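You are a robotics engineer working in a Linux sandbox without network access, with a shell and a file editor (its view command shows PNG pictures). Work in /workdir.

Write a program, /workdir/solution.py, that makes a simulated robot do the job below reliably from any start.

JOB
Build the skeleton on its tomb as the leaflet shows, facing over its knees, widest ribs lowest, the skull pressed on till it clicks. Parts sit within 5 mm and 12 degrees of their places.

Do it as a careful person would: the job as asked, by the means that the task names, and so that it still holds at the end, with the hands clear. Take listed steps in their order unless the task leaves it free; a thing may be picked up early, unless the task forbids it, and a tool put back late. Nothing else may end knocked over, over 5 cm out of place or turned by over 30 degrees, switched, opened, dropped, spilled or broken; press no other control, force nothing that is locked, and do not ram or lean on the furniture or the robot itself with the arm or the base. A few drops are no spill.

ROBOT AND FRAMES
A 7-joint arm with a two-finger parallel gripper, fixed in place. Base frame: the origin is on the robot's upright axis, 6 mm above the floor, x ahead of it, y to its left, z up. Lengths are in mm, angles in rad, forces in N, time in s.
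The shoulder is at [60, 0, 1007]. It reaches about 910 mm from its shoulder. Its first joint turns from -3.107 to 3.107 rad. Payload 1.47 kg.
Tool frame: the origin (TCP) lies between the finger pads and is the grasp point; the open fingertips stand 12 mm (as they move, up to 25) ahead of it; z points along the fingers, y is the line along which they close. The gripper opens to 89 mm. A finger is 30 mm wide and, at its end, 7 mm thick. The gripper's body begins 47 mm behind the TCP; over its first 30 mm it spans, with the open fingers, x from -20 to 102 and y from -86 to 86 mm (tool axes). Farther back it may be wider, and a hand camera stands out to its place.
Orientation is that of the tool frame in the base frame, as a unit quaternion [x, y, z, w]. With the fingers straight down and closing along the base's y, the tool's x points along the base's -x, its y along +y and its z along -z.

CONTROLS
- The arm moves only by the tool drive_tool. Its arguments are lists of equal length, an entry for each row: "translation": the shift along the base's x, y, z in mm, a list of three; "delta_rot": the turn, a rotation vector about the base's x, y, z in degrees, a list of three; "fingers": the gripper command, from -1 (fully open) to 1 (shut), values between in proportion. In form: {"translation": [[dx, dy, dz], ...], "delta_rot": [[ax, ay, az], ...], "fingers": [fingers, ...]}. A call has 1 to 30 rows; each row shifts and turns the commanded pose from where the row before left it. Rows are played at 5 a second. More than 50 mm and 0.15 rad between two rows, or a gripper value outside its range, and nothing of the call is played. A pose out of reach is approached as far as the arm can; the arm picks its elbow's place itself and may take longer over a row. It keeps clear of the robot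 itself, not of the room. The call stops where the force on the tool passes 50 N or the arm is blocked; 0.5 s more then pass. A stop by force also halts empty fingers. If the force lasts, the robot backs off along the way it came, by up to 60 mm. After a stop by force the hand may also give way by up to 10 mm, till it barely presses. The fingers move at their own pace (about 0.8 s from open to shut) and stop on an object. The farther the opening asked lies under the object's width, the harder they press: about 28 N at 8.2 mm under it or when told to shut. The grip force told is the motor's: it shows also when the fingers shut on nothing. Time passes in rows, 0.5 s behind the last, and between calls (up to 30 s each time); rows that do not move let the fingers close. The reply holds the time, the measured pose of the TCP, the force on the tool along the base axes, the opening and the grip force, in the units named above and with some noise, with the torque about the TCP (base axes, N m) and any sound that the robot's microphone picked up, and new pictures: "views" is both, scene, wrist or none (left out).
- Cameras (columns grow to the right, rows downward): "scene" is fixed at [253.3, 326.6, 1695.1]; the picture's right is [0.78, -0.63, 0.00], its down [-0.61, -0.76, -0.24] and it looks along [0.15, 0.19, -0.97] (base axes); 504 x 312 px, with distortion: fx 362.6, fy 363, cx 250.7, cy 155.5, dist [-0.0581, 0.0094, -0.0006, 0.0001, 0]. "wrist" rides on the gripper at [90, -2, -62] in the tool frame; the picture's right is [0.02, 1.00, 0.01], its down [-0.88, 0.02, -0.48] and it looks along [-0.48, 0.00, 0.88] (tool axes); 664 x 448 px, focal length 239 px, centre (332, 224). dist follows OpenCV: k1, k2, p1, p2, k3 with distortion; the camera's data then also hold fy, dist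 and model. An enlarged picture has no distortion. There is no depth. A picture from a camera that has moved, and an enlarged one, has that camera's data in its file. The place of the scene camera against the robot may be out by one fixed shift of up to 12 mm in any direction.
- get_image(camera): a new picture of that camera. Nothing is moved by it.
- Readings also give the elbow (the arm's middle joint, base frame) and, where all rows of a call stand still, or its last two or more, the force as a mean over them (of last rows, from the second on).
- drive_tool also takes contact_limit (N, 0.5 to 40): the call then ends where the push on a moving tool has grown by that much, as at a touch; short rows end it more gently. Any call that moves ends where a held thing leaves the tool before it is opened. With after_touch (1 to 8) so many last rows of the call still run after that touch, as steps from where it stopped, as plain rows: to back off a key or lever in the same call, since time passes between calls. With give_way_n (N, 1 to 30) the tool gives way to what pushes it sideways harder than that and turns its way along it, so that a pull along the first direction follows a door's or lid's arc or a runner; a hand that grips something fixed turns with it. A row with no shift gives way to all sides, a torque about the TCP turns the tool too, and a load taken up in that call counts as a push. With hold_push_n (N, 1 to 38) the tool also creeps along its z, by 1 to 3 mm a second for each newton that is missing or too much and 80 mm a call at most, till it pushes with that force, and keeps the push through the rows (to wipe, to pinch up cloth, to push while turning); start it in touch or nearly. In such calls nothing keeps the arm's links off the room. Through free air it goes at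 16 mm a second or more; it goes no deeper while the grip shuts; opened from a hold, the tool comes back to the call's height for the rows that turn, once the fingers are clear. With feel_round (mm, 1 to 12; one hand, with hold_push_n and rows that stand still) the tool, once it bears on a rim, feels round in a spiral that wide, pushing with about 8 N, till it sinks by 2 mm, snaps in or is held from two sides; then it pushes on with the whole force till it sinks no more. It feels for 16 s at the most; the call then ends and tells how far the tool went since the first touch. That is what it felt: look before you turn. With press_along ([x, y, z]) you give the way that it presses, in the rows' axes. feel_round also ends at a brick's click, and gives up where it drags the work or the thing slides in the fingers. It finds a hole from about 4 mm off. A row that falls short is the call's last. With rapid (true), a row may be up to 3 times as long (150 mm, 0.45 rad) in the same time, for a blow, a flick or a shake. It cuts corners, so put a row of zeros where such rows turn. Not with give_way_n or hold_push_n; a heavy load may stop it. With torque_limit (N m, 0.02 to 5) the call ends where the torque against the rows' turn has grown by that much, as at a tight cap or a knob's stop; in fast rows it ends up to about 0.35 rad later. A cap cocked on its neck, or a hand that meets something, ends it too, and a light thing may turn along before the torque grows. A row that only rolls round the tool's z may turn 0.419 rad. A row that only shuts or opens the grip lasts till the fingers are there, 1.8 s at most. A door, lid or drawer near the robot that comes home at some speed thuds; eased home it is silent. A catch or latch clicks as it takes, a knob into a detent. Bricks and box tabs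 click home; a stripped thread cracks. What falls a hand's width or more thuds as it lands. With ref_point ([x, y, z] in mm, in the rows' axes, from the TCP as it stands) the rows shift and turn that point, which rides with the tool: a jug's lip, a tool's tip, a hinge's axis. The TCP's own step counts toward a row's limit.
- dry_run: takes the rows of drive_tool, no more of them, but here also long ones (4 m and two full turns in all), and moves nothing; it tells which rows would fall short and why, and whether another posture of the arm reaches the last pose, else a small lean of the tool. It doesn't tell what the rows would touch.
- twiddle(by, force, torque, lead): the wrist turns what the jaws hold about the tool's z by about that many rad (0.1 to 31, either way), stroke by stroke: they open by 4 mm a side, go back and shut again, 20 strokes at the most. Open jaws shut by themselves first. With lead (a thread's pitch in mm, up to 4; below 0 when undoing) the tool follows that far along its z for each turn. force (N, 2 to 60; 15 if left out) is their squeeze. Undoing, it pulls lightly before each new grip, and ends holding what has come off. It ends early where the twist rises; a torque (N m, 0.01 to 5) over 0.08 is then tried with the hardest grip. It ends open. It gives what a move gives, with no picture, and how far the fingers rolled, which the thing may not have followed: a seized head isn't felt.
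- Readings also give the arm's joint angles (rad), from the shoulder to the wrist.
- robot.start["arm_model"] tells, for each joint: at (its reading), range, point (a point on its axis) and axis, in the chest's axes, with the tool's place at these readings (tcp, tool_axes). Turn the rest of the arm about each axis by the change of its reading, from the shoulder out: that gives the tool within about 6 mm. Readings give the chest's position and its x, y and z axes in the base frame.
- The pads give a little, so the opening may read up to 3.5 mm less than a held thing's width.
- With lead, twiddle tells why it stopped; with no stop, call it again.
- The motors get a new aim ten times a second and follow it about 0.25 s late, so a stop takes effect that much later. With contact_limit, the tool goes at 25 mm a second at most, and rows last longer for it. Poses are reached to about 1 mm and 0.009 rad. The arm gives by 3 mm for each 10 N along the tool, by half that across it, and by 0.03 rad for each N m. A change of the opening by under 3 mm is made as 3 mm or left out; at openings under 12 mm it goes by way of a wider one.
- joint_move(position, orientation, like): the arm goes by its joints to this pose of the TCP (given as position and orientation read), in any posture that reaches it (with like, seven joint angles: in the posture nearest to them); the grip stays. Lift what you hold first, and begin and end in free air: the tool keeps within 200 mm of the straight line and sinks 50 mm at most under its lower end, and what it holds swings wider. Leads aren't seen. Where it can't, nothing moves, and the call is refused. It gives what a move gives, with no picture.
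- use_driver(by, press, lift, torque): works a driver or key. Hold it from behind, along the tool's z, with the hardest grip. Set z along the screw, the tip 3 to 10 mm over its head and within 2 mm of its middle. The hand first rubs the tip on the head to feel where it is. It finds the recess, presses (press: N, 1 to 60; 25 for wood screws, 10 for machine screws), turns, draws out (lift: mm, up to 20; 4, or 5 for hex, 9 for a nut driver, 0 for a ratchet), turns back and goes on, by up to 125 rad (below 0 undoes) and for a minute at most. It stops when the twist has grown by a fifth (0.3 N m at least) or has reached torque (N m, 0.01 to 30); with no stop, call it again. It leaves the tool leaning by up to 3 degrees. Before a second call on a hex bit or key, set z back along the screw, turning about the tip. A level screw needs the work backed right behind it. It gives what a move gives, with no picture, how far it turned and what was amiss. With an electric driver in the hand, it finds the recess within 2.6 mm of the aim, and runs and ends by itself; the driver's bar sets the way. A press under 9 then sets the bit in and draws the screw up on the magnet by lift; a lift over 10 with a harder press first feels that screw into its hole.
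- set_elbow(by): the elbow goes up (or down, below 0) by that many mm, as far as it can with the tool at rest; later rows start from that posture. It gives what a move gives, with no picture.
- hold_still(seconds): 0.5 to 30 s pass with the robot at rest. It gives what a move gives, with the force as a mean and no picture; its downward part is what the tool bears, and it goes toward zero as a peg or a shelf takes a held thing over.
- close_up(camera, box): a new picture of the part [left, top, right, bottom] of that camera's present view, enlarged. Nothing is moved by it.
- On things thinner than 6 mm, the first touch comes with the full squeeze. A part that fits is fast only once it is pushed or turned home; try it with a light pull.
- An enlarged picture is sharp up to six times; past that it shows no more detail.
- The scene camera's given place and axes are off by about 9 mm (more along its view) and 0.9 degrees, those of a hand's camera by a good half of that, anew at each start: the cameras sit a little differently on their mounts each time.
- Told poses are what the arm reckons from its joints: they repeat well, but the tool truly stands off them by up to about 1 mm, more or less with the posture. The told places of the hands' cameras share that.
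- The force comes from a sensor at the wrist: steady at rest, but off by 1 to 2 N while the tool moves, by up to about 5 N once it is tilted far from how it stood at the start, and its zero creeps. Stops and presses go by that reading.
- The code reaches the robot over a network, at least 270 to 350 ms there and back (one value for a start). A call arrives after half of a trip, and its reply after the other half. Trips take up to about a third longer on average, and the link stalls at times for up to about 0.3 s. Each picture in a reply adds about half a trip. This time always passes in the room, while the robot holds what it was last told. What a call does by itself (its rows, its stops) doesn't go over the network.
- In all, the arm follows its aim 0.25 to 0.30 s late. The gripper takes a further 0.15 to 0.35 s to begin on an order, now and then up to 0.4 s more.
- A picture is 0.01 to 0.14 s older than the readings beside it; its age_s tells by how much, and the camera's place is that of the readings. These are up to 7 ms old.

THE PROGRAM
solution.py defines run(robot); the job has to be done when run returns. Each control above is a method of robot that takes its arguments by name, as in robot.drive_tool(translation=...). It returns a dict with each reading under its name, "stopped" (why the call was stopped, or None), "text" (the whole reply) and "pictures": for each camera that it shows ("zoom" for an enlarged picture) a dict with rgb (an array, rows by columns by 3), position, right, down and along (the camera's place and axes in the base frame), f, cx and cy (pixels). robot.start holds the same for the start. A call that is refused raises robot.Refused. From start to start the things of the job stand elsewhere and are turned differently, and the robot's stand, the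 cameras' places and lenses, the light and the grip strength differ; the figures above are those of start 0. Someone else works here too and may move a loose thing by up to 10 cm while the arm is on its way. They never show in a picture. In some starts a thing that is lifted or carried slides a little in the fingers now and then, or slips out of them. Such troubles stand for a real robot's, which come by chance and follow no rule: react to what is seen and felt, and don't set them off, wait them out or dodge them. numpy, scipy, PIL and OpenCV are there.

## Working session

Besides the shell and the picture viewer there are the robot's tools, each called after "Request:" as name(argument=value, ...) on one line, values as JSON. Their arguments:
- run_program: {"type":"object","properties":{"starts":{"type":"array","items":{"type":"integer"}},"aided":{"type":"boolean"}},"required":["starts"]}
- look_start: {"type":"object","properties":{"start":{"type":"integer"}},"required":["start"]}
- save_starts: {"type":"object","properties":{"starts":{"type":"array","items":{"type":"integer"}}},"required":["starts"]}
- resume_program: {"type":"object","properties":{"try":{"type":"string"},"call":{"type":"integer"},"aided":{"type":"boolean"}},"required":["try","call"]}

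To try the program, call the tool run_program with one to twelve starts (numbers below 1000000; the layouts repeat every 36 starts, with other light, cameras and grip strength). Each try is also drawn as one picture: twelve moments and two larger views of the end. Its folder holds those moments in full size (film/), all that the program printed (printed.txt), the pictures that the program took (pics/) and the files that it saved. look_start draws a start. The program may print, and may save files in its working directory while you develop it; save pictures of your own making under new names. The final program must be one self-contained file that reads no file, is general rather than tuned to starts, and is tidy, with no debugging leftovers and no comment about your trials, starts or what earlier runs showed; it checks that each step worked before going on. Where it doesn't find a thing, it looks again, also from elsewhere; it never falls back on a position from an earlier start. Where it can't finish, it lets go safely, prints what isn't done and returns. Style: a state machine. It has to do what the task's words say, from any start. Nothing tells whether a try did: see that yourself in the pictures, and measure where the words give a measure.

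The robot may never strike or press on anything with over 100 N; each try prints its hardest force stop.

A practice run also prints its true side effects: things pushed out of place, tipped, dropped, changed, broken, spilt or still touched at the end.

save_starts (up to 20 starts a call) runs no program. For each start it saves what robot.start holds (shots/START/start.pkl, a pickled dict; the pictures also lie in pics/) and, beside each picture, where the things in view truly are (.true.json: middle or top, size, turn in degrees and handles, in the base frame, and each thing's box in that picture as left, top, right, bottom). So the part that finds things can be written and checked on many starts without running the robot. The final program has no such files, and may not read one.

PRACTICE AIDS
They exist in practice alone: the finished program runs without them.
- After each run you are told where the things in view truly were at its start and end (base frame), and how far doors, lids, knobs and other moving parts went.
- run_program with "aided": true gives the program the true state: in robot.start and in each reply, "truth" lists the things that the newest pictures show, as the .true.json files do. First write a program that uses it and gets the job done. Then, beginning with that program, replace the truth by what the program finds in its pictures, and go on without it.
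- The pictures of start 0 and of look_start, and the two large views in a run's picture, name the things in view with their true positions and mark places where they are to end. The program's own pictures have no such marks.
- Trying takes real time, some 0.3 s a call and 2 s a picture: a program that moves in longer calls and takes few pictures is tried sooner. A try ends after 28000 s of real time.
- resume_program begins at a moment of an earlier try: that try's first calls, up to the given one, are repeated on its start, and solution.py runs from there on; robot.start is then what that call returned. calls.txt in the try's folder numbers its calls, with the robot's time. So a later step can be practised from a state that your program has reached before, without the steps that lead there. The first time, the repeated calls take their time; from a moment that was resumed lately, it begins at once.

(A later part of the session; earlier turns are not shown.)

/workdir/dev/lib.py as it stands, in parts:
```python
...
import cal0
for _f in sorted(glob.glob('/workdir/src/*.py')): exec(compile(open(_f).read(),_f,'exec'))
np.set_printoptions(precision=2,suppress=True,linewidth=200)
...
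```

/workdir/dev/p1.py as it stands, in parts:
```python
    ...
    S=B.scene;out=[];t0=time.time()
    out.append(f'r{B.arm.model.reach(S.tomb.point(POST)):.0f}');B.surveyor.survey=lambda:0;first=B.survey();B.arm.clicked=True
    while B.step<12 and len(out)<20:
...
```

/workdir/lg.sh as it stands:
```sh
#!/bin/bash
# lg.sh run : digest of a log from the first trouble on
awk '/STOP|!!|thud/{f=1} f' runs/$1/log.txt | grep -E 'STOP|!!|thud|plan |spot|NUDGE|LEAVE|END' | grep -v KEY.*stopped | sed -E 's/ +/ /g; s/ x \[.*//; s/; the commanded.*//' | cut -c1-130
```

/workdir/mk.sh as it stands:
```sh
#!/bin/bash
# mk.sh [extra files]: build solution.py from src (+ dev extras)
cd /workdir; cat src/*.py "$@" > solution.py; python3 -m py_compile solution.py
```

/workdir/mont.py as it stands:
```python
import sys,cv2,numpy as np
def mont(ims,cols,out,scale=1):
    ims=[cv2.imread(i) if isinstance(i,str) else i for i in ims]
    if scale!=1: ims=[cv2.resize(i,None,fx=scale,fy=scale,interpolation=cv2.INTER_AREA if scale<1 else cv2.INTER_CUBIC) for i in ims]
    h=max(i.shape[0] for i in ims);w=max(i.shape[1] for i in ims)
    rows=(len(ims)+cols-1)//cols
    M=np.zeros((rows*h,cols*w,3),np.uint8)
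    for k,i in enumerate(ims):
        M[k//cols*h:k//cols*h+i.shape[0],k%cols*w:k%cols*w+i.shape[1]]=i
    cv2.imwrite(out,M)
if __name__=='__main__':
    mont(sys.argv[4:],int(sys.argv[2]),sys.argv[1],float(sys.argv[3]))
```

```bash
cd /workdir/dev && sed -i "s#sorted(glob.glob('/workdir/src/\*.py'))#sorted(glob.glob(__import__('os').environ.get('SRC','/workdir/src')+'/*.py'))#" lib.py && sed -i 's/B.arm.clicked=True/B.skull_home=B.arm.clicked=True/' p1.py && (SRC=/workdir/tmp/src_037 timeout 570 python3 p1.py 1 2 4 6 18 20 9 10 > ../tmp/a.txt &  timeout 570 python3 p1.py 9 10 11 22 23 > ../tmp/b.txt; wait); cat ../tmp/a.txt; echo; cat ../tmp/b.txt
```

```text
1 r475 ASIDE:vert 5/7 5/6 40/9 5/7D 5/7D 15/4 5/7 0/8 5/6 10/14s 0/11 5/14 63s
2 r644 5/4/6s 5/3s 40/8 5/7D 5/7D 25/6 5/7 0/8 NUDGE 5/6 0/14 0/11 0/14 46s
4 r632 5/7 5/6 35/9s 5/7D 5/7D 20/5 5/7 5/7 5/6 0/14 20/11/6 5/14/5 103s
6 r577 ASIDE:vert 0/5/4 0/5 5/6/15D 0/8D 5/7D 15/6 5/7 5/7 0/7 10/14 5/11 0/14 52s
18 r507 ASIDE:wide 0/5 5/6 10/8/15D 5/7D 10/6D 10/3 5/7 5/7 0/7 5/5 5/11 0/14 39s
20 r592 5/5 5/5 35/7s 5/6D 0/7D 5/6 5/6 0/7 0/6 0/14 0/14/10 56/5/13 60s
9 r452 5/5 5/5 40/9 5/6D 0/7D 5/6 0/7 5/6 0/6 0/14 0/14 5/14 36s
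10 r537 TOMB(46,27,s1.08) 5/7 5/7 40/9/5 5/7D 10/6D 15/5 0/8 20/5 0/7 5/14 0/8s 0/14 47s

9 r452 5/5 5/5 40/9 5/6D 0/7D 5/6 0/7 5/6 0/6 0/14 0/14 5/14 46s
10 r537 TOMB(46,27,s1.08) 5/7 5/7 40/9/5 5/7D 10/6D 15/5 0/8 20/5 0/7 5/14 0/8s 0/14 63s
11 r554 5/7 5/6 40/8 0/8D 5/7D 30/6 5/7 5/7 10/4s 10/11s 5/11 0/14 43s
22 r568 5/6 0/4 35/9 0/8D 5/7D 15/5 5/7 5/7 0/7 15/11s 0/11 0/14 40s
23 r472 5/5 5/5 35/7 5/6D 0/7D 5/6 0/7 0/7 0/6 15/14s 5/11 0/14 28s
```

```bash
cd /workdir && ./mk.sh dev/dbg.py dev/drop.py && cp -r src tmp/src_041
```

```text
(no output)
```

Request:
run_program(starts=[73,81,86,74,76,79], aided=true)

```text
start 73: the program ran to its end; ended at 2644 s after 1296 calls; force stops 0; side effects: bones leg on the floor; picture: runs/041_start73/film.png
truly, at the start (base frame, mm): stone tomb middle [257.0, 416.0, 831.0], turned -26.0 degrees; pelvis middle [435.0, 271.0, 746.0], turned 153.0 degrees; vertebra middle [447.0, 565.0, 741.0], turned -20.0 degrees; vertebra middle [235.0, 349.0, 741.0], turned 122.0 degrees; wide rib ring middle [539.0, 483.0, 743.0], turned -63.0 degrees; middle rib ring middle [471.0, 403.0, 743.0], turned 92.0 degrees; narrow rib ring middle [331.0, 322.0, 743.0], turned -84.0 degrees; shoulder bone middle [354.0, 515.0, 742.0], turned 61.0 degrees; skeleton leg middle [148.0, 626.0, 783.0], turned -46.0 degrees; skeleton arm middle [223.0, 668.0, 838.0], turned -46.0 degrees; skeleton leg middle [184.0, 589.0, 783.0], turned -46.0 degrees; skeleton arm middle [258.0, 701.0, 838.0], turned -46.0 degrees; skull middle [303.0, 544.0, 760.0], turned -134.0 degrees; limb holder middle [226.0, 665.0, 773.0], turned -46.0 degrees
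truly, at the end (base frame, mm): stone tomb middle [257.0, 416.0, 831.0], turned -26.0 degrees; pelvis middle [435.0, 271.0, 746.0], turned 153.0 degrees; vertebra middle [447.0, 565.0, 741.0], turned -20.0 degrees; vertebra middle [13.0, 605.0, 741.0], turned 121.0 degrees; wide rib ring middle [539.0, 483.0, 743.0], turned -63.0 degrees; middle rib ring middle [471.0, 403.0, 743.0], turned 92.0 degrees; narrow rib ring middle [331.0, 322.0, 743.0], turned -84.0 degrees; shoulder bone middle [354.0, 515.0, 742.0], turned 61.0 degrees; skeleton leg middle [255.0, 360.0, 783.0], turned -26.0 degrees; skeleton arm middle [222.0, 669.0, 838.0], turned -47.0 degrees; skeleton leg middle [-206.0, 316.0, 3.0], turned 22.0 degrees; skeleton arm middle [257.0, 701.0, 838.0], turned -47.0 degrees; skull middle [303.0, 544.0, 760.0], turned -134.0 degrees
CARRY: the bone has slipped out
CHOOSE: no leg is found
CHOOSE: no leg is found
CHOOSE: no leg is found
CHOOSE: no leg is found
CHOOSE: no leg is found
Not done: leg, pelvis, vertebra, vertebra, wide rib ring, middle rib ring, narrow rib ring, shoulder bone, skull, arm, arm, the skull's click

start 81: the program ran to its end; ended at 1895 s after 976 calls; force stops 0; side effects: none; picture: runs/041_start81/film.png
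truly, at the start (base frame, mm): stone tomb middle [325.0, 357.0, 818.0], turned -91.0 degrees; pelvis middle [387.0, 505.0, 745.0], turned -121.0 degrees; vertebra middle [429.0, 502.0, 740.0], turned -73.0 degrees; vertebra middle [192.0, 309.0, 740.0], turned -137.0 degrees; wide rib ring middle [508.0, 264.0, 742.0], turned -22.0 degrees; middle rib ring middle [371.0, 237.0, 742.0], turned 147.0 degrees; narrow rib ring middle [392.0, 161.0, 742.0], turned -57.0 degrees; shoulder bone middle [491.0, 375.0, 741.0], turned -105.0 degrees; skeleton leg middle [158.0, 459.0, 777.0], turned -56.0 degrees; skeleton arm middle [228.0, 483.0, 824.0], turned -56.0 degrees; skeleton leg middle [183.0, 422.0, 777.0], turned -56.0 degrees; skeleton arm middle [262.0, 506.0, 824.0], turned -56.0 degrees; skull middle [269.0, 592.0, 757.0], turned 158.0 degrees; limb holder middle [230.0, 480.0, 768.0], turned -56.0 degrees
truly, at the end (base frame, mm): stone tomb middle [326.0, 357.0, 818.0], turned -91.0 degrees; pelvis middle [339.0, 357.0, 810.0], turned -91.0 degrees; vertebra middle [339.0, 357.0, 824.0], turned 89.0 degrees; vertebra middle [339.0, 357.0, 834.0], turned 89.0 degrees; wide rib ring middle [325.0, 357.0, 845.0], turned -91.0 degrees; middle rib ring middle [326.0, 357.0, 858.0], turned -91.0 degrees; narrow rib ring middle [328.0, 357.0, 871.0], turned -90.0 degrees; shoulder bone middle [339.0, 357.0, 884.0], turned 90.0 degrees; skeleton leg middle [281.0, 338.0, 777.0], turned -91.0 degrees; skeleton arm middle [339.0, 409.0, 914.0], turned 90.0 degrees; skeleton leg middle [282.0, 377.0, 777.0], turned -91.0 degrees; skeleton arm middle [339.0, 305.0, 914.0], turned -90.0 degrees; skull middle [336.0, 357.0, 913.0], turned -90.0 degrees; limb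 holder middle [230.0, 480.0, 768.0], turned -57.0 degrees; pumpkin knob middle [165.0, 645.0, 749.0], turned 148.0 degrees; battery candle middle [117.0, 773.0, 769.0], turned 140.0 degrees
CARRY: the bone has slipped out
CARRY: the bone has slipped out
CARRY: the bone has slipped out
CARRY: the bone has slipped out
All bones are on the tomb and the skull has clicked.

start 86: the program ran to its end; ended at 2509 s after 1208 calls; force stops 0; side effects: none; picture: runs/041_start86/film.png
truly, at the start (base frame, mm): stone tomb middle [359.0, 424.0, 833.0], turned -114.0 degrees; pelvis middle [437.0, 400.0, 749.0], turned -144.0 degrees; vertebra middle [531.0, 396.0, 744.0], turned -107.0 degrees; vertebra middle [381.0, 167.0, 744.0], turned 177.0 degrees; wide rib ring middle [212.0, 312.0, 745.0], turned -32.0 degrees; middle rib ring middle [557.0, 348.0, 745.0], turned -100.0 degrees; narrow rib ring middle [446.0, 244.0, 745.0], turned -102.0 degrees; shoulder bone middle [312.0, 220.0, 745.0], turned -68.0 degrees; skeleton leg middle [197.0, 603.0, 786.0], turned -48.0 degrees; skeleton arm middle [273.0, 641.0, 840.0], turned -48.0 degrees; skeleton leg middle [231.0, 564.0, 786.0], turned -48.0 degrees; skeleton arm middle [308.0, 672.0, 840.0], turned -48.0 degrees; skull middle [178.0, 419.0, 763.0], turned -179.0 degrees; limb holder middle [276.0, 638.0, 775.0], turned -48.0 degrees; battery candle middle [115.0, 768.0, 775.0], turned 148.0 degrees; pumpkin knob middle [212.0, 735.0, 753.0], turned 172.0 degrees
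truly, at the end (base frame, mm): stone tomb middle [359.0, 424.0, 833.0], turned -114.0 degrees; pelvis middle [373.0, 418.0, 823.0], turned 66.0 degrees; vertebra middle [372.0, 418.0, 840.0], turned -113.0 degrees; wide rib ring middle [358.0, 424.0, 865.0], turned -114.0 degrees; middle rib ring middle [360.0, 423.0, 880.0], turned -114.0 degrees; narrow rib ring middle [361.0, 423.0, 895.0], turned -114.0 degrees; shoulder bone middle [373.0, 417.0, 909.0], turned 66.0 degrees; skeleton leg middle [322.0, 465.0, 786.0], turned -114.0 degrees; skeleton arm middle [396.0, 472.0, 944.0], turned 66.0 degrees; skeleton leg middle [303.0, 423.0, 786.0], turned -114.0 degrees; skeleton arm middle [348.0, 363.0, 944.0], turned -114.0 degrees; skull middle [370.0, 419.0, 942.0], turned -115.0 degrees; limb holder middle [275.0, 637.0, 775.0], turned -48.0 degrees; battery candle middle [115.0, 768.0, 775.0], turned 148.0 degrees; pumpkin knob middle [212.0, 735.0, 753.0], turned 172.0 degrees
CARRY: the bone has slipped out
CHOOSE: no leg is found
CHOOSE: no leg is found
CARRY: the bone has slipped out
CARRY: the bone has slipped out
All bones are on the tomb and the skull has clicked.

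start 74: the program ran to its end; ended at 1898 s after 967 calls; force stops 0; side effects: bones leg on the floor; picture: runs/041_start74/film.png
truly, at the start (base frame, mm): stone tomb middle [643.0, 305.0, 822.0], turned 115.0 degrees; pelvis middle [322.0, 293.0, 740.0], turned -85.0 degrees; vertebra middle [378.0, 208.0, 736.0], turned -139.0 degrees; vertebra middle [484.0, 290.0, 736.0], turned 13.0 degrees; wide rib ring middle [481.0, 104.0, 737.0], turned -108.0 degrees; middle rib ring middle [553.0, 173.0, 737.0], turned 52.0 degrees; narrow rib ring middle [423.0, 180.0, 737.0], turned 141.0 degrees; shoulder bone middle [706.0, 233.0, 737.0], turned -156.0 degrees; skeleton leg middle [307.0, 410.0, 776.0], turned -31.0 degrees; skeleton arm middle [365.0, 468.0, 829.0], turned -31.0 degrees; skeleton leg middle [349.0, 385.0, 776.0], turned -31.0 degrees; skeleton arm middle [388.0, 507.0, 829.0], turned -31.0 degrees; skull middle [411.0, 334.0, 754.0], turned -155.0 degrees; limb holder middle [368.0, 466.0, 766.0], turned -31.0 degrees; pumpkin knob middle [337.0, 606.0, 745.0], turned 147.0 degrees; battery candle middle [334.0, 716.0, 767.0], turned 132.0 degrees
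truly, at the end (base frame, mm): stone tomb middle [643.0, 305.0, 822.0], turned 115.0 degrees; pelvis middle [322.0, 293.0, 740.0], turned -85.0 degrees; vertebra middle [378.0, 208.0, 736.0], turned -139.0 degrees; vertebra middle [484.0, 290.0, 736.0], turned 13.0 degrees; wide rib ring middle [481.0, 104.0, 737.0], turned -108.0 degrees; middle rib ring middle [553.0, 173.0, 737.0], turned 52.0 degrees; narrow rib ring middle [423.0, 180.0, 737.0], turned 141.0 degrees; shoulder bone middle [706.0, 233.0, 737.0], turned -156.0 degrees; skeleton leg middle [541.0, 369.0, -2.0], turned 115.0 degrees; skeleton arm middle [365.0, 468.0, 829.0], turned -31.0 degrees; skeleton leg middle [678.0, 345.0, 776.0], turned 115.0 degrees; skeleton arm middle [388.0, 507.0, 829.0], turned -31.0 degrees; skull middle [411.0, 334.0, 754.0], turned -155.0 degrees
CARRY: the bone has slipped out
CHOOSE: no leg is found
CHOOSE: no leg is found
CHOOSE: no leg is found
CHOOSE: no leg is found
Not done: leg, pelvis, vertebra, vertebra, wide rib ring, middle rib ring, narrow rib ring, shoulder bone, skull, arm, arm, the skull's click

start 76: the program ran to its end; ended at 2950 s after 1572 calls; force stops 0; side effects: none; picture: runs/041_start76/film.png
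truly, at the start (base frame, mm): stone tomb middle [538.0, 410.0, 825.0], turned -133.0 degrees; pelvis middle [430.0, 385.0, 742.0], turned 145.0 degrees; vertebra middle [668.0, 336.0, 737.0], turned -43.0 degrees; vertebra middle [440.0, 516.0, 737.0], turned -163.0 degrees; wide rib ring middle [384.0, 321.0, 739.0], turned 132.0 degrees; middle rib ring middle [439.0, 216.0, 739.0], turned -120.0 degrees; narrow rib ring middle [274.0, 495.0, 739.0], turned 106.0 degrees; shoulder bone middle [474.0, 295.0, 739.0], turned -49.0 degrees; skeleton leg middle [336.0, 574.0, 778.0], turned -52.0 degrees; skeleton arm middle [413.0, 607.0, 832.0], turned -52.0 degrees; skeleton leg middle [367.0, 534.0, 778.0], turned -52.0 degrees; skeleton arm middle [449.0, 636.0, 832.0], turned -52.0 degrees; skull middle [221.0, 596.0, 756.0], turned 143.0 degrees
truly, at the end (base frame, mm): stone tomb middle [538.0, 410.0, 825.0], turned -133.0 degrees; pelvis middle [549.0, 400.0, 816.0], turned -133.0 degrees; vertebra middle [549.0, 400.0, 832.0], turned 137.0 degrees; wide rib ring middle [538.0, 410.0, 856.0], turned -134.0 degrees; middle rib ring middle [539.0, 409.0, 871.0], turned -134.0 degrees; narrow rib ring middle [540.0, 408.0, 885.0], turned -135.0 degrees; shoulder bone middle [549.0, 400.0, 900.0], turned -135.0 degrees; skeleton leg middle [517.0, 460.0, 779.0], turned -133.0 degrees; skeleton arm middle [591.0, 441.0, 933.0], turned 45.0 degrees; skeleton leg middle [487.0, 428.0, 779.0], turned -133.0 degrees; skeleton arm middle [508.0, 358.0, 933.0], turned -135.0 degrees; skull middle [547.0, 402.0, 932.0], turned -134.0 degrees; limb holder middle [415.0, 603.0, 768.0], turned -52.0 degrees; pumpkin knob middle [366.0, 735.0, 746.0], turned 98.0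 degrees; skeleton leaflet middle [705.0, 638.0, 872.0], turned -41.0 degrees; battery candle middle [289.0, 827.0, 767.0], turned -175.0 degrees
CARRY: the bone has slipped out
CARRY: the bone has slipped out
CARRY: the bone has slipped out
CHOOSE: no middle rib ring is found
CHOOSE: no middle rib ring is found
CARRY: the bone has slipped out
All bones are on the tomb and the skull has clicked.

start 79: the program ran to its end; ended at 1724 s after 881 calls; force stops 0; side effects: none; picture: runs/041_start79/film.png
truly, at the start (base frame, mm): stone tomb middle [264.0, 398.0, 836.0], turned 102.0 degrees; pelvis middle [424.0, 355.0, 751.0], turned 8.0 degrees; vertebra middle [233.0, 668.0, 746.0], turned -66.0 degrees; vertebra middle [496.0, 426.0, 746.0], turned 15.0 degrees; wide rib ring middle [265.0, 284.0, 748.0], turned -104.0 degrees; middle rib ring middle [80.0, 573.0, 748.0], turned 118.0 degrees; narrow rib ring middle [424.0, 222.0, 748.0], turned 93.0 degrees; shoulder bone middle [169.0, 337.0, 747.0], turned -28.0 degrees; skeleton leg middle [140.0, 515.0, 788.0], turned -43.0 degrees; skeleton arm middle [212.0, 561.0, 842.0], turned -43.0 degrees; skeleton leg middle [178.0, 480.0, 788.0], turned -43.0 degrees; skeleton arm middle [243.0, 596.0, 842.0], turned -43.0 degrees; skull middle [350.0, 567.0, 765.0], turned -12.0 degrees
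truly, at the end (base frame, mm): stone tomb middle [264.0, 398.0, 836.0], turned 103.0 degrees; pelvis middle [249.0, 394.0, 826.0], turned 103.0 degrees; vertebra middle [249.0, 395.0, 854.0], turned -77.0 degrees; vertebra middle [249.0, 395.0, 842.0], turned -80.0 degrees; wide rib ring middle [264.0, 398.0, 867.0], turned 103.0 degrees; middle rib ring middle [263.0, 398.0, 882.0], turned -77.0 degrees; narrow rib ring middle [262.0, 398.0, 897.0], turned 103.0 degrees; shoulder bone middle [249.0, 395.0, 911.0], turned -77.0 degrees; skeleton leg middle [308.0, 431.0, 788.0], turned 103.0 degrees; skeleton arm middle [262.0, 337.0, 946.0], turned -77.0 degrees; skeleton leg middle [318.0, 387.0, 788.0], turned 103.0 degrees; skeleton arm middle [236.0, 454.0, 946.0], turned 103.0 degrees; skull middle [253.0, 396.0, 944.0], turned 103.0 degrees
ADAPT: the leg has slid too far in the fingers
CARRY: the bone has slipped out
CARRY: the bone has slipped out
CARRY: the bone has slipped out
All bones are on the tomb and the skull has clicked.
```

```bash
cd /workdir && for s in 73 74 86; do echo == $s; ./lg.sh 041_start$s | grep -v -E 'spot .* 0\.[0-4][0-9] ' | head -40; done; grep -c TIGHT runs/041_*/log.txt; grep -c travel runs/041_*/log.txt
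```

```text
== 73
 STOP INJECTED left the tool at [193.6, 601.2, 967.2]
 KEY c124 heard : thud, thud, thud
 !! Setback('the bone has slipped out')
 plan leg w 12.1 mid [ 5. 0. 21.9] lean 6/10 sw 0.0/0.0 aside 15 to 0 cost 2.82
 !! Setback('no leg is found')
 !! Setback('no leg is found')
 spot [456.2 407. 738. ] middle rib ring 0.76 [457.1 403.3 738.1] yaw 93 lean 0
 spot [300.2 551. 738. ] shoulder bone 0.66 [353.8 516.1 738.4] yaw 61 lean 0
 spot [300.2 551. 738. ] skull 0.75 [303.9 543.2 737.1] yaw -135 lean 0
 spot [444.2 567. 738. ] vertebra 0.77 [446.5 566.4 736. ] yaw -110 lean 1
 spot [ 12.2 603. 738. ] vertebra 0.62 [ 11.5 605.7 737.9] yaw 32 lean 0
 spot [552.2 487. 738. ] wide rib ring 0.63 [552.5 491.1 738.4] yaw -63 lean 0
 spot [428.2 279. 738. ] pelvis 0.63 [434.8 272.1 737.9] yaw 153 lean 0
 spot [340.2 311. 738. ] narrow rib ring 0.65 [342.8 324.3 737.4] yaw -84 lean 0
 !! Setback('no leg is found')
 !! Setback('no leg is found')
 spot [436.2 271. 738. ] pelvis 0.63 [434.8 272.2 737.3] yaw 153 lean 0
 spot [444.2 563. 738. ] vertebra 0.82 [446.5 566.5 736.1] yaw -110 lean 1
 spot [552.2 487. 738. ] wide rib ring 0.67 [553. 490.5 738.8] yaw -64 lean 3
 spot [336.2 487. 738. ] shoulder bone 0.84 [353.6 516. 737.6] yaw 61 lean 0
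 spot [288.2 543. 738. ] skull 0.70 [304.9 542.9 738. ] yaw -135 lean 0
 spot [484.2 395. 738. ] middle rib ring 0.76 [456.3 403.6 736. ] yaw 93 lean 1
 spot [340.2 311. 738. ] narrow rib ring 0.66 [342.9 324.3 737.3] yaw -84 lean 0
 spot [ 12.2 603. 738. ] vertebra 0.69 [ 11.7 605.9 738.4] yaw 32 lean 0
 !! Setback('no leg is found')
END 2644s calls 1295 cpu 683
== 74
 STOP INJECTED left the tool at [311.1, 416.2, 946.3]
 KEY c139 heard : thud, thud, thud, thud
 !! Setback('the bone has slipped out')
 spot [675.4 217.7 729.2] shoulder bone 0.93 [705.9 232.3 729.8] yaw 23 lean 0
 !! Setback('no leg is found')
 !! Setback('no leg is found')
 spot [415.4 329.7 729.2] skull 0.87 [412.5 330.1 729.8] yaw -155 lean 0
 spot [323.4 293.7 729.2] pelvis 0.85 [322.2 292.4 730.4] yaw 95 lean 0
 spot [483.4 289.7 729.2] vertebra 0.83 [483.7 289. 729.8] yaw 13 lean 0
 spot [543.4 177.7 729.2] middle rib ring 0.94 [542.1 179.9 730.4] yaw 51 lean 0
 spot [375.4 209.7 729.2] vertebra 0.86 [377.6 207.1 730.6] yaw 41 lean 0
 spot [419.4 169.7 729.2] narrow rib ring 0.93 [414.8 169.8 730.4] yaw 141 lean 0
 spot [467.4 121.7 729.2] wide rib ring 0.91 [494.4 98.8 730.3] yaw -108 lean 0
 spot [719.4 181.7 729.2] shoulder bone 0.93 [706. 232.1 729.7] yaw 23 lean 0
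 !! Setback('no leg is found')
 !! Setback('no leg is found')
END 1898s calls 966 cpu 435
== 86
 STOP INJECTED left the tool at [219.8, 590.0, 885.6]
 !! Setback('the bone has slipped out')
 !! Setback('no leg is found')
 !! Setback('no leg is found')
 spot [177.6 419.4 738.2] skull 0.85 [177.9 415.8 737.9] yaw -179 lean 0
 spot [441.6 403.4 738.2] pelvis 0.85 [437.2 399.7 737.7] yaw 36 lean 0
 spot [453.6 243.4 738.2] narrow rib ring 0.91 [458. 241.5 737.8] yaw -102 lean 0
 spot [569.6 347.4 738.2] middle rib ring 0.88 [571.1 345.7 738. ] yaw -100 lean 0
 spot [313.6 219.4 738.2] shoulder bone 0.93 [312. 219.4 737.9] yaw 112 lean 0
 spot [529.6 395.4 738.2] vertebra 0.85 [531. 395.9 738.1] yaw 73 lean 0
 spot [221.6 323.4 738.2] wide rib ring 0.82 [220.6 324.2 737.8] yaw -32 lean 0
 spot [381.6 167.4 738.2] vertebra 0.78 [381.5 166.2 738.2] yaw 87 lean 0
 spot [209.6 575.4 738.2] leg 0.66 [233.1 609.9 826.5] yaw -51 lean 19
 plan leg w 12.1 mid [ 5. 0. 19.3] lean 9/10 sw 0.0/0.0 aside 15 to 1 cost 1.97
 plan pelvis w 59.3 mid [ 0. 0. 13.2] lean 35/35 sw 0.0/0.0 aside 24 to 2 cost 2.86
 plan vertebra w 21.9 mid [ 0. 0. 18.] lean 5/5 sw 0.0/0.0 aside 15 to 3 cost 3.22
 STOP INJECTED left the tool at [387.2, 190.2, 835.8]
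 !! Setback('the bone has slipped out')
 spot [409.6 191.4 738.2] vertebra 0.90 [408.1 190. 738. ] yaw 29 lean 0
 plan vertebra w 21.9 mid [ 0. 0. 18.1] lean 5/5 sw 0.0/0.0 aside 15 to 3 cost 3.22
 plan vertebra w 21.9 mid [ 0. 0. 18.2] lean 5/5 sw 0.0/0.0 aside 15 to 4 cost 3.07
 plan wide rib ring w 49.4 mid [-5. 0. 17.3] lean 15/15 sw 0.0/0.0 aside 41 to 5 cost 3.19
 plan middle rib ring w 50.8 mid [ 0. 0. 15.7] lean 5/5 sw 0.0/0.0 aside 16 to 6 cost 2.01
 STOP INJECTED left the tool at [472.4, 380.2, 968.3]
 KEY c968 heard : thud
 !! Setback('the bone has slipped out')
 spot [469.6 407.4 738.2] middle rib ring 0.89 [469.8 407.5 737.8] yaw -74 lean 0
 plan middle rib ring w 50.8 mid [-5. 0. 17.1] lean 15/15 sw 0.0/0.0 aside 45 to 6 cost 2.86
 plan narrow rib ring w 39.7 mid [ 0. 0. 17.3] lean 5/5 sw 0.0/0.0 aside 16 to 7 cost 2.04
 plan shoulder bone w 18.6 mid [ 0. 0. 19.4] lean 5/5 sw 0.0/0.0 aside 50 to 8 cost 2.20
 plan skull w 42.6 mid [0. 0. 9.6] lean 0/0 sw 0.0/0.0 aside 30 to 9 cost 0.69
 plan arm w 10.8 mid [ 0. 0. 16.9] lean 3/1 sw 0.0/-1.1 aside 15 to 11 cost 2.60
 plan arm w 10.8 mid [ 0. 0. 10.9] lean 3/1 sw 0.0/0.0 aside 15 to 10 cost 0.70
END 2508s calls 1205 cpu 449
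runs/041_start73/log.txt:0
runs/041_start74/log.txt:0
runs/041_start76/log.txt:0
runs/041_start79/log.txt:0
runs/041_start81/log.txt:0
runs/041_start86/log.txt:0
runs/041_start73/log.txt:290
runs/041_start74/log.txt:218
runs/041_start76/log.txt:290
runs/041_start79/log.txt:127
runs/041_start81/log.txt:157
runs/041_start86/log.txt:224
```

```bash
cd /workdir/dev && cat slips.py; python3 slips.py 25 2>&1 | cut -c1-170 | tail -120
```

```text
import re,glob,sys,numpy as np
num=lambda s:np.array([float(x) for x in re.findall(r'-?\d+\.?\d*',s)])
for f in sorted(glob.glob('/workdir/runs/0*/log.txt')):
    if int(f.split('/')[3][:3])<int(sys.argv[1]): continue
    L=open(f).read().split('\n');plan=state=''
    for i,l in enumerate(L):
        if l.startswith('   plan'): plan=l
        if l.startswith('['): state=l.split('] ')[1].split()[0]
        if 'STOP' in l and 'left the tool' in l and 'INJ' not in l:
            nm=plan.split('plan ')[1].split(' w ')[0];lean=re.search(r'lean (\S+)',plan)[1];mid=num(re.search(r'mid (\[.*?\])',plan)[1])
            tr=next((x for x in L[i:i+6] if 'travel' in x),'');tr=re.search(r'travel (.*?) lean',tr)[1] if tr else ''
            er=next((x for x in L[i:i+6] if 'drive False' in x),'');er=num(re.search(r'err (\[.*?\])',er)[1]).round() if er else ''
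            found=''
            for x in L[i:i+150]:
                m=re.match(r'   spot \[.*?\] (.*?) (\d\.\d\d) (\[.*?\]) yaw \S+ lean (\d+)',x)
                if m and m[1]==nm and float(m[2])>.5: found=f'{num(m[3]).round()} L{m[4]}';break
                if x.startswith('   plan'): break
            print(f.split('/')[3],state,nm[:8],lean,mid[0],re.search(r'row (\d+)',l)[1] if 'row' in l else '',re.sub(r'\. ?',' ',tr),er,'=>',found)
026_start2 CARRY arm 3/1 0.0 21 [403 499 870 ] -> [595 377 978 ] [-38.  24.  -0.] => [477. 425. 738.] L90
026_start2 CARRY arm 4/4 0.0 5 [436 331 777 ] -> [436 312 773 ] [0. 5. 1.] => [425. 360. 738.] L90
028_start15 CARRY vertebra 45/45 -12.0 4 [276 265 785 ] -> [128 536 949 ] [ 28. -54. -50.] => [146. 476. 745.] L90
031_start15 CARRY shoulder 5/5 -5.0 6 [435 235 783 ] -> [115 524 946 ] [ 22. -98.  -2.] => [135. 416. 734.] L0
031_start15 CARRY shoulder 5/5 -5.0 9 [137 418 782 ] -> [178 591 945 ] [-21. -20.  -1.] => [155. 437. 734.] L0
031_start18 CARRY narrow r 5/5 0.0 6 [210 444 788 ] -> [364 371 967 ] [-127.   60.  -62.] => [267. 425. 742.] L0
031_start18 GRIP skull 5/5 -5.0 4  [0. 0. 1.] => [316. 289. 742.] L0
031_start18 CARRY skull 5/5 -5.0 3 [316 278 809 ] -> [408 370 989 ] [ -0.  -0. -33.] => [316. 289. 742.] L0
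031_start2 CARRY narrow r 0/0 0.0 5 [425 182 776 ] -> [611 289 951 ] [-22.  -2.  -1.] => [503. 182. 731.] L0
031_start2 CARRY arm 3/1 0.0 7 [379 460 872 ] -> [667 221 978 ] [1. 0. 0.] => [561. 203. 738.] L89
031_start2 CARRY arm 29/60 12.0 1 [597 172 780 ] -> [554 323 961 ] [  3. -12.  -0.] => [634. 173. 738.] L90
031_start20 CARRY arm 56/56 5.0 4 [467 598 864 ] -> [396 395 960 ] [ 0. -0.  0.] => [276. 652. 752.] L90
031_start22 CARRY pelvis 35/35 -5.0 12 [617 218 787 ] -> [489 363 962 ] [ 0. -1. -0.] => 
032_start22 CARRY middle r 5/5 0.0 5 [313 503 782 ] -> [497 306 955 ] [-137.   29.  -61.] => [360. 332. 769.] L90
032_start36 CARRY vertebra 40/40 -9.0 3 [298 520 784 ] -> [418 477 949 ] [ 1. -0.  0.] => [248. 514. 734.] L0
032_start36 CARRY vertebra 30/30 -9.0 8 [246 514 785 ] -> [393 506 949 ] [-100.    6.  -19.] => [336. 539. 743.] L90
032_start37 CARRY pelvis 35/35 -5.0 8 [430 273 785 ] -> [308 408 969 ] [-0.  0.  0.] => [407. 221. 746.] L91
032_start40 CARRY vertebra 40/40 -9.0 9 [667 331 782 ] -> [541 371 961 ] [ 95. -31. -17.] => [638. 321. 732.] L0
032_start43 CARRY vertebra 40/40 -9.0 7 [499 420 793 ] -> [243 424 975 ] [9. 0. 0.] => [359. 425. 740.] L1
032_start47 CARRY pelvis 40/40 -5.0 3 [161 433 789 ] -> [474 354 968 ] [-0.  1.  0.] => [133. 458. 751.] L92
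032_start47 CARRY pelvis 40/40 -5.0 1 [185 463 790 ] -> [417 441 969 ] [-29.  23.   0.] => [217. 448. 739.] L0
032_start47 CARRY wide rib 25/25 -9.0 5 [322 315 788 ] -> [411 428 966 ] [-134.  -41.  -80.] => [288. 399. 739.] L0
032_start47 CARRY shoulder 10/10 0.0 8 [466 526 788 ] -> [476 353 966 ] [40. 65. -1.] => [591. 480. 739.] L0
035_start36 CARRY leg 8/5 -5.0 2 [254 609 849 ] -> [352 488 853 ] [0. 0. 1.] => [269. 626. 815.] L19
035_start38 CARRY arm 3/0 0.0 1 [379 460 871 ] -> [667 221 977 ] [-87. 106.   0.] => [523. 293. 763.] L75
035_start40 CARRY vertebra 35/35 -9.0 6 [668 333 783 ] -> [544 375 962 ] [ 95. -33. -70.] => [639. 339. 732.] L0
035_start43 CARRY narrow r 5/5 0.0 7 [429 224 788 ] -> [281 403 969 ] [  88. -109.  -69.] => [328. 289. 741.] L0
035_start47 GRIP leg 8/5 -5.0 5  [ 1. -1.  0.] => [343. 484. 827.] L18
035_start47 CARRY vertebra 30/30 -9.0 7 [408 218 790 ] -> [426 391 968 ] [-0. -0. -0.] => 
035_start51 INSERT leg 8/5 0.0 2  [-0. -0. -0.] => [ 49. 635. 743.] L91
035_start51 CARRY leg 1/1 12.0 22 [107 662 782 ] -> [469 441 775 ] [-0.  1.  1.] => [370. 396. 742.] L91
035_start51 CARRY vertebra 40/40 -9.0 9 [280 268 786 ] -> [117 554 948 ] [ 6. -7.  0.] => [248. 218. 735.] L0
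035_start51 CARRY vertebra 30/30 -9.0 13 [144 337 786 ] -> [129 573 949 ] [-33. -54.  -1.] => [ 48. 521. 735.] L0
035_start51 CARRY arm 3/0 0.0 4 [313 537 868 ] -> [201 617 966 ] [ 50. -35.  -1.] => [187. 477. 742.] L89
035_start54 CARRY vertebra 40/40 -9.0 10 [467 301 792 ] -> [404 353 972 ] [ 37. -30.   0.] => 
037_start40 CARRY middle r 5/5 0.0 10 [438 216 776 ] -> [569 382 955 ] [ -3. -76.  -0.] => [540. 309. 732.] L0
037_start40 CARRY skull 0/0 0.0 8 [222 596 790 ] -> [568 383 969 ] [ 2. -1.  0.] => 
037_start51 CARRY skull 0/0 0.0 8 [230 346 790 ] -> [164 540 954 ] [-0.  0. -0.] => [234. 329. 758.] L94
037_start57 CARRY shoulder 5/5 -5.0 13 [540 374 787 ] -> [367 356 960 ] [ 63. -35.  -0.] => [465. 312. 740.] L0
037_start58 CARRY middle r 5/5 0.0 8 [312 504 782 ] -> [497 306 957 ] [-9. 27.  0.] => [350. 384. 736.] L0
```

```bash
cd /workdir && cat src/20_shapes.py src/30_vision.py; ./mk.sh dev/dbg.py
```

```text
# ---------------------------------------------------------------- shapes

class Solid:
    """The convex hull of some ellipsoids, each given as (centre, radius or three radii)."""

    def __init__(self, *ellipsoids, traced=True):
        self.centres = np.array([centre for centre, _ in ellipsoids], float)
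        self.radii = np.maximum([np.ones(3) * radii for _, radii in ellipsoids], 0.01)
        self.traced = traced

    def skin(self, spacing):
        """Points all over the surface."""
        ways = unit(np.array([w for w in itertools.product(range(-2, 3), repeat=3) if any(w)], float))
        cloud = (self.centres + self.radii * ways[:, None]).reshape(-1, 3)
        points = []
        for corners in cloud[ConvexHull(cloud).simplices]:
            steps = int(np.ceil(norm(corners - np.roll(corners, 1, 0), axis=1).max() / spacing * 1.5))
            i, j = np.triu_indices(steps + 1)
            points.append(np.c_[i, j - i, steps - j] @ corners / steps)
        return np.vstack(points)


@dataclass
class Rim:
    """A sharp edge, seen when one of its faces looks at the camera. A dark rim is a
    closed loop round something dark, anticlockwise as seen from outside."""
    points: np.ndarray
    faces: list
    dark: bool = False
    weight: float = 1.0
    painted: bool = False

    def faces_eye(self, eye):
        return (np.array(self.faces) @ unit(eye - self.points.mean(0))).max() > (0.3 if self.dark else 0.03)


class Shape:
    """A union of solids, with its sharp edges."""

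    RING = circle(40)

    def __init__(self, solids, rims=()):
        self.solids, self.rims, self.cloud = solids, rims, None
        self.centres = np.vstack([solid.centres for solid in solids])[:, None]
        self.radii = np.vstack([solid.radii for solid in solids])[:, None]
        self.ends = np.cumsum([len(solid.centres) for solid in solids])[:-1] * len(self.RING)

    def grazing_points(self, eye):
        """For each solid, where lines of sight from the eye graze its ellipsoids."""
        to_eye = (eye - self.centres) / self.radii
        far = np.maximum(norm(to_eye, axis=2, keepdims=True), 1.001)
        first = unit(np.cross(to_eye, [0.36, 0.8, 0.48]))
        ring = self.RING[:, :1] * first + self.RING[:, 1:] * np.cross(to_eye / far, first)
        points = self.centres + self.radii * (to_eye / far ** 2 + ring * np.sqrt(1 - far ** -2))
        return np.split(points.reshape(-1, 3), self.ends)

    def skin(self):
        """Points about 3 mm apart on the surface."""
        if self.cloud is None:
            points = np.vstack([solid.skin(3.0) for solid in self.solids])
            points = points[np.argsort(-norm(points - points.mean(0), axis=1))]
            self.cloud = points[np.unique(np.round(points / 3.0), axis=0, return_index=True)[1]]
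        return self.cloud


def ball(centre, radii, **options):
    return Solid((centre, radii), **options)


def rod(start, end, radius, end_radius=None, **options):
    return Solid((start, radius), (end, radius if end_radius is None else end_radius), **options)


def drum(x, y, low, high, across, along=None, **options):
    radii = (across, along or across, 0)
    return rod((x, y, low), (x, y, high), radii, **options)


def box_corners(low, high):
    return np.array(list(itertools.product(*zip(low, high))), float)


def block(corners, **options):
    return Solid(*[(corner, 0) for corner in corners], **options)


def square(x, y, z, half, half_y=None):
    signs = np.array([(1, 1), (-1, 1), (-1, -1), (1, -1), (1, 1)])
    return np.c_[signs * (half, half_y or half) + (x, y), np.full(5, z)]


def socket(x, y, z, half, weight=4.0):
    return Rim(square(x, y, z, half), [UP], dark=True, weight=weight)


def bore(x, height, half):
    """Both mouths of a square hole that goes right through."""
    return [socket(x, 0, height, half), Rim(square(x, 0, 0, half)[::-1], [-UP], dark=True, weight=4.0)]


def dark_oval(centre, radii, yaw, pitch):
    frame = standing(centre, yaw) @ turn("x", 90 + pitch)
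    loop = np.c_[circle(24) * radii, np.zeros(24)]
    return Rim(apply(frame, np.r_[loop, loop[:1]]), [frame[:3, 2]], dark=True, weight=1.5, painted=True)


def arc(x, y, z, radius, start=0, end=360):
    return Rim(np.array([(x, y, z) + radius * heading(a) for a in np.linspace(start, end, 41)]), [UP])


def box_rims(x, y, half_x, half_y, low, high, foot=True):
    """The edges of an upright box."""
    top, bottom = square(x, y, high, half_x, half_y), square(x, y, low, half_x, half_y)
    rims = []
    for k in range(4):
        side, before = heading(90 * k + 90), heading(90 * k)
        rims += [Rim(top[k:k + 2], [UP]), Rim(np.array([top[k], bottom[k]]), [side, before])]
        if foot:
            rims.append(Rim(bottom[k:k + 2], [side], weight=0.3))
    return rims


# ---------------------------------------------------------------- fitting shapes to pictures

class View:
    """A picture of the hand camera, with the poses of the camera and the tool."""

    MIX = np.array([[1 / 3, 1 / 3, 1 / 3], [0.9, 0.0, -0.9], [-0.4, 0.8, -0.4]], np.float32)

    def __init__(self, picture, camera, tool, opening):
        self.rgb = np.ascontiguousarray(picture["rgb"], np.uint8)
        self.f = picture["f"]
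        self.centre = np.array([picture["cx"], picture["cy"]]) - 0.5
        self.size = np.array(self.rgb.shape[1::-1])
        self.camera, self.tool, self.opening = camera, tool, opening
        self.colours = cv2.GaussianBlur(self.rgb.astype(np.float32), (0, 0), 0.7) @ self.MIX.T

    @property
    def eye(self):
        return self.camera[:3, 3]

    @cached_property
    def tints(self):
        return tints(self)

    @cached_property
    def ivory(self):
        return ivory(self)

    @cached_property
    def bare(self):
        return bare_table(self)

    def project(self, points):
        """Pixels and depths of points in the base frame."""
        local = (np.asarray(points, float) - self.eye) @ self.camera[:3, :3]
        depth = np.maximum(local[..., 2], 3.0)
        return self.centre + self.f * local[..., :2] / depth[..., None], depth

    def rays(self, pixels):
        flat = (np.asarray(pixels, float) - self.centre) / self.f
        return unit(np.concatenate([flat, np.ones_like(flat[..., :1])], -1)) @ self.camera[:3, :3].T

    def cast(self, points, level):
        """Where the lines of sight to the points meet a level."""
        return self.eye + (points - self.eye) * (level - self.eye[2]) / (points[:, 2:] - self.eye[2])

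    def shows(self, points, margin=3):
        """Which points are inside the picture and not behind a finger."""
        pixels, depth = self.project(points)
        shown = (depth > 10) & (pixels > margin).all(1) & (pixels < self.size - 1 - margin).all(1)
        to_tool = inv(self.tool)
        eye = apply(to_tool, self.eye)
        way = apply(to_tool, points) - eye + 1e-9
        for low, high in finger_boxes(self.opening):
            one, other = (low - 0.7 - eye) / way, (high + 0.7 - eye) / way
            enters = np.minimum(one, other).max(1)
            shown &= (enters > 1) | (enters > np.maximum(one, other).min(1))
        return shown

    def silhouettes(self, shape, frame):
        """For each solid, its outline as a closed loop of points in the base frame."""
        eye, loops = apply(inv(frame), self.eye), []
        for grazed in shape.grazing_points(eye):
            points = apply(frame, grazed)
            order = cv2.convexHull(self.project(points)[0].astype(np.float32), returnPoints=False)[:, 0]
            loops.append(points[np.r_[order, order[0]]])
        return loops

    def fill(self, loops):
        mask = np.zeros(self.rgb.shape[:2], np.uint8)
        for loop in loops:
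            pixels = np.clip(self.project(loop)[0], -2e4, 2e4)
            cv2.fillConvexPoly(mask, np.round(pixels * 8).astype(np.int32), 1, shift=3)
        return mask

    def depths(self, points):
        """A half-size map of the nearest depth of surfaces given as points about 3 mm apart."""
        pixels, depth = self.project(points)
        inside = (pixels > 0).all(1) & (pixels < self.size - 1).all(1)
        (x, y), depth = np.round(pixels[inside] / 2).astype(int).T, depth[inside]
        spans = np.minimum(1.25 ** np.round(np.emath.logn(1.25, 1.15 * self.f / depth)), 60).astype(int)
        nearest = np.full(self.size[::-1] // 2 + 1, 1e4, np.float32)
        for span in np.unique(spans):
            layer, alike_far = np.full_like(nearest, 1e4), spans == span
            np.minimum.at(layer, (y[alike_far], x[alike_far]), depth[alike_far])
            nearest = np.minimum(nearest, cv2.erode(layer, np.ones((2 * span + 1, 2 * span + 1), np.uint8)))
        return nearest


@dataclass(eq=False)
class Body:
    """A shape at a pose and a scale. Its score is the share of its outline found in pictures."""
    shape: Shape
    pose: np.ndarray
    scale: float
    score: float = 0.0

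    @property
    def frame(self):
        return self.pose @ np.diag([self.scale] * 3 + [1])

    @property
    def position(self):
        return self.pose[:3, 3]

    @property
    def middle(self):
        return self.point(self.shape.skin().mean(0))

    def at(self, new_pose):
        return Body(self.shape, new_pose, self.scale, self.score)

    def point(self, local):
        return apply(self.frame, local)

    def skin(self):
        return self.point(self.shape.skin())


@dataclass
class Outline:
    """Samples along the edges that a body should show in a view."""
    points: np.ndarray
    pixels: np.ndarray
    depth: np.ndarray
    normals: np.ndarray
    dark: np.ndarray
    weight: np.ndarray
    line: np.ndarray


def pick(image, pixels):
    x, y = np.round(pixels).astype(int).T
    return image[np.clip(y, 0, image.shape[0] - 1), np.clip(x, 0, image.shape[1] - 1)]


def outline(body, view, hidden=None, spacing=4.0):
    frame = body.frame
    loops = view.silhouettes(body.shape, frame)
    eye = apply(inv(frame), view.eye)
    lines = [(k, loop, False, 1.0) for k, loop in enumerate(loops) if body.shape.solids[k].traced]
    for k, rim in enumerate(body.shape.rims, len(loops)):
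        if rim.faces_eye(eye):
            lines.append((k, apply(frame, rim.points), rim.dark, rim.weight))
    columns = [(np.zeros((0, 3)), np.zeros((0, 2)), np.zeros(0, bool), np.zeros(0), np.zeros(0, int))]
    for k, line, dark, weight in lines:
        pixels, depth = view.project(line)
        steps = np.diff(pixels, axis=0)
        run = np.r_[0, np.cumsum(norm(steps, axis=1) + 1e-9)]
        count = int(np.clip(run[-1] / spacing, 12 if dark else 2, 800))
        place = np.interp((np.arange(count) + 0.5) * run[-1] / count, run, np.arange(len(run)))
        i, part = place.astype(int), place % 1
        part = part / depth[i + 1] / (part / depth[i + 1] + (1 - part) / depth[i])
        columns.append((line[i] + part[:, None] * (line[i + 1] - line[i]), unit(steps[i])[:, ::-1] * (-1, 1),
                        np.full(count, dark), np.full(count, weight), np.full(count, k)))
    points, normals, dark, weight, line = (np.concatenate(column) for column in zip(*columns))
    pixels, depth = view.project(points)
    keep = view.shows(points)
    keep &= (line >= len(loops)) | (pick(view.fill(loops), pixels - 2.0 * normals) == 0)
    if hidden is not None:
        keep &= pick(hidden, pixels / 2) > depth - 5
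    return Outline(*(column[keep] for column in (points, pixels, depth, normals, dark, weight, line)))


def find_edges(view, samples, reach, count=3):
    """The strongest edges across each sample: their offsets (px) and how much each is trusted."""
    steps = np.arange(-reach - 2, reach + 3, dtype=np.float32)
    tangents = samples.normals[:, ::-1] * (1, -1)
    profile = 0
    for side in (-1.5, 0.0, 1.5):
        grid = (samples.pixels + side * tangents)[:, None] + steps[:, None] * samples.normals[:, None]
        profile = profile + cv2.remap(view.colours, grid.astype(np.float32), None, cv2.INTER_CUBIC,
                                      borderMode=cv2.BORDER_REPLICATE) / 3
    slope = (profile[:, 2:] - profile[:, :-2]) / 2
    strength = np.where(samples.dark[:, None], np.maximum(slope[..., 0], -0.6 * slope[..., 0]), norm(slope, axis=2))
    before, middle, after = strength[:, :-2], strength[:, 1:-1], strength[:, 2:]
    floor = ndimage.grey_opening(strength, size=(1, 9), mode="nearest")[:, 1:-1]
    peaks = np.where((middle >= before) & (middle > after), middle - floor, 0)
    offsets = steps[2:-2] + np.clip(0.5 * (after - before) / np.maximum(2 * middle - before - after, 1e-6), -1, 1)
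    best = np.argsort(-peaks, axis=1)[:, :count]
    peaks, offsets = np.take_along_axis(peaks, best, 1), np.take_along_axis(offsets, best, 1)
    return offsets, np.clip((peaks - 0.7) / 1.6, 0, 1) * np.sqrt(peaks / (peaks[:, :1] + 1e-6))


def agreement(body, views, masks):
    """The share of a body's outline that lies on edges in the views."""
    found = total = 0.0
    for view, hidden in zip(views, masks):
        samples = outline(body, view, hidden)
        if len(samples.pixels):
            offsets, trust = find_edges(view, samples, 6)
            near = np.abs(offsets) < (0.7 + 0.2 * view.f / samples.depth)[:, None]
            found += samples.weight @ (trust * near).max(1)
            total += samples.weight.sum()
    return found / max(total, 60.0)


def in_sight(body, views, others):
    """Whether the views should show enough of a body, past the other things' points, to tell where it is."""
    return sum(len(outline(body, view, view.depths(others)).pixels) for view in views) > 70


def fit(body, views, spread, reach, others=None, axes=np.eye(3), pivot=None):
    """Move a body till its outline lies on the edges in the views.

    spread tells how far it may be off: three shifts and three turns (about pivot, along axes)
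    and the scale. Edges are first sought within reach (mm). others are points on things that may hide it."""
    spread = np.r_[spread[:3], np.radians(spread[3:6]), spread[6]]
    masks = [None if others is None else view.depths(others) for view in views]
    pivot = body.position if pivot is None else pivot
    start, state = body, np.zeros(7)
    for window in (reach, reach * 0.6, reach * 0.3, reach * 0.15, 0.0, 0.0):
        columns = []
        for view, hidden in zip(views, masks):
            samples = outline(body, view, hidden)
            if len(samples.pixels) < 5:
                continue
            grain = samples.depth / view.f
            offsets, trust = find_edges(view, samples, int(np.clip(max(window, 0.5) / np.median(grain), 3, 60)))
            slant = -(samples.normals * (samples.pixels - view.centre)).sum(1) / view.f
            across = np.c_[samples.normals, slant] @ view.camera[:3, :3].T
            lever = samples.points - pivot - axes @ (state * spread)[:3]
            rows = np.c_[across @ axes, np.cross(lever, across) @ axes,
                         (across * (samples.points - body.position)).sum(1)]
            columns.append((rows * spread, offsets * grain[:, None], trust, samples.weight, grain))
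        if not columns:
            return Body(start.shape, start.pose, start.scale)
        rows, offsets, trust, weight, grain = (np.concatenate(column) for column in zip(*columns))
        weight = weight * min(1.0, 60 * len(columns) / weight.sum()) / (0.06 + 0.3 * grain + 0.05 * window) ** 2
        step = np.zeros(7)
        for share in (0.7, 0.5, 0.35, 0.25, 0.18, 0.12):
            width = (share * window + 0.12 + 0.7 * grain)[:, None]
            belief = trust / (1 + ((offsets - (rows @ step)[:, None]) / width) ** 2) ** 2
            chosen = np.take_along_axis(offsets, belief.argmax(1)[:, None], 1)[:, 0]
            weighted = rows.T * (weight * belief.max(1))
            step = np.linalg.solve(weighted @ rows + np.eye(7), weighted @ chosen - state)
        state += step
        change = state * spread
        motion = pose(pivot + axes @ change[:3], Rotation.from_rotvec(axes @ change[3:6]).as_matrix()) @ pose(-pivot)
        body = Body(start.shape, motion @ start.pose, start.scale * (1 + change[6]))
    body.score = agreement(body, views, masks)
    return body
```

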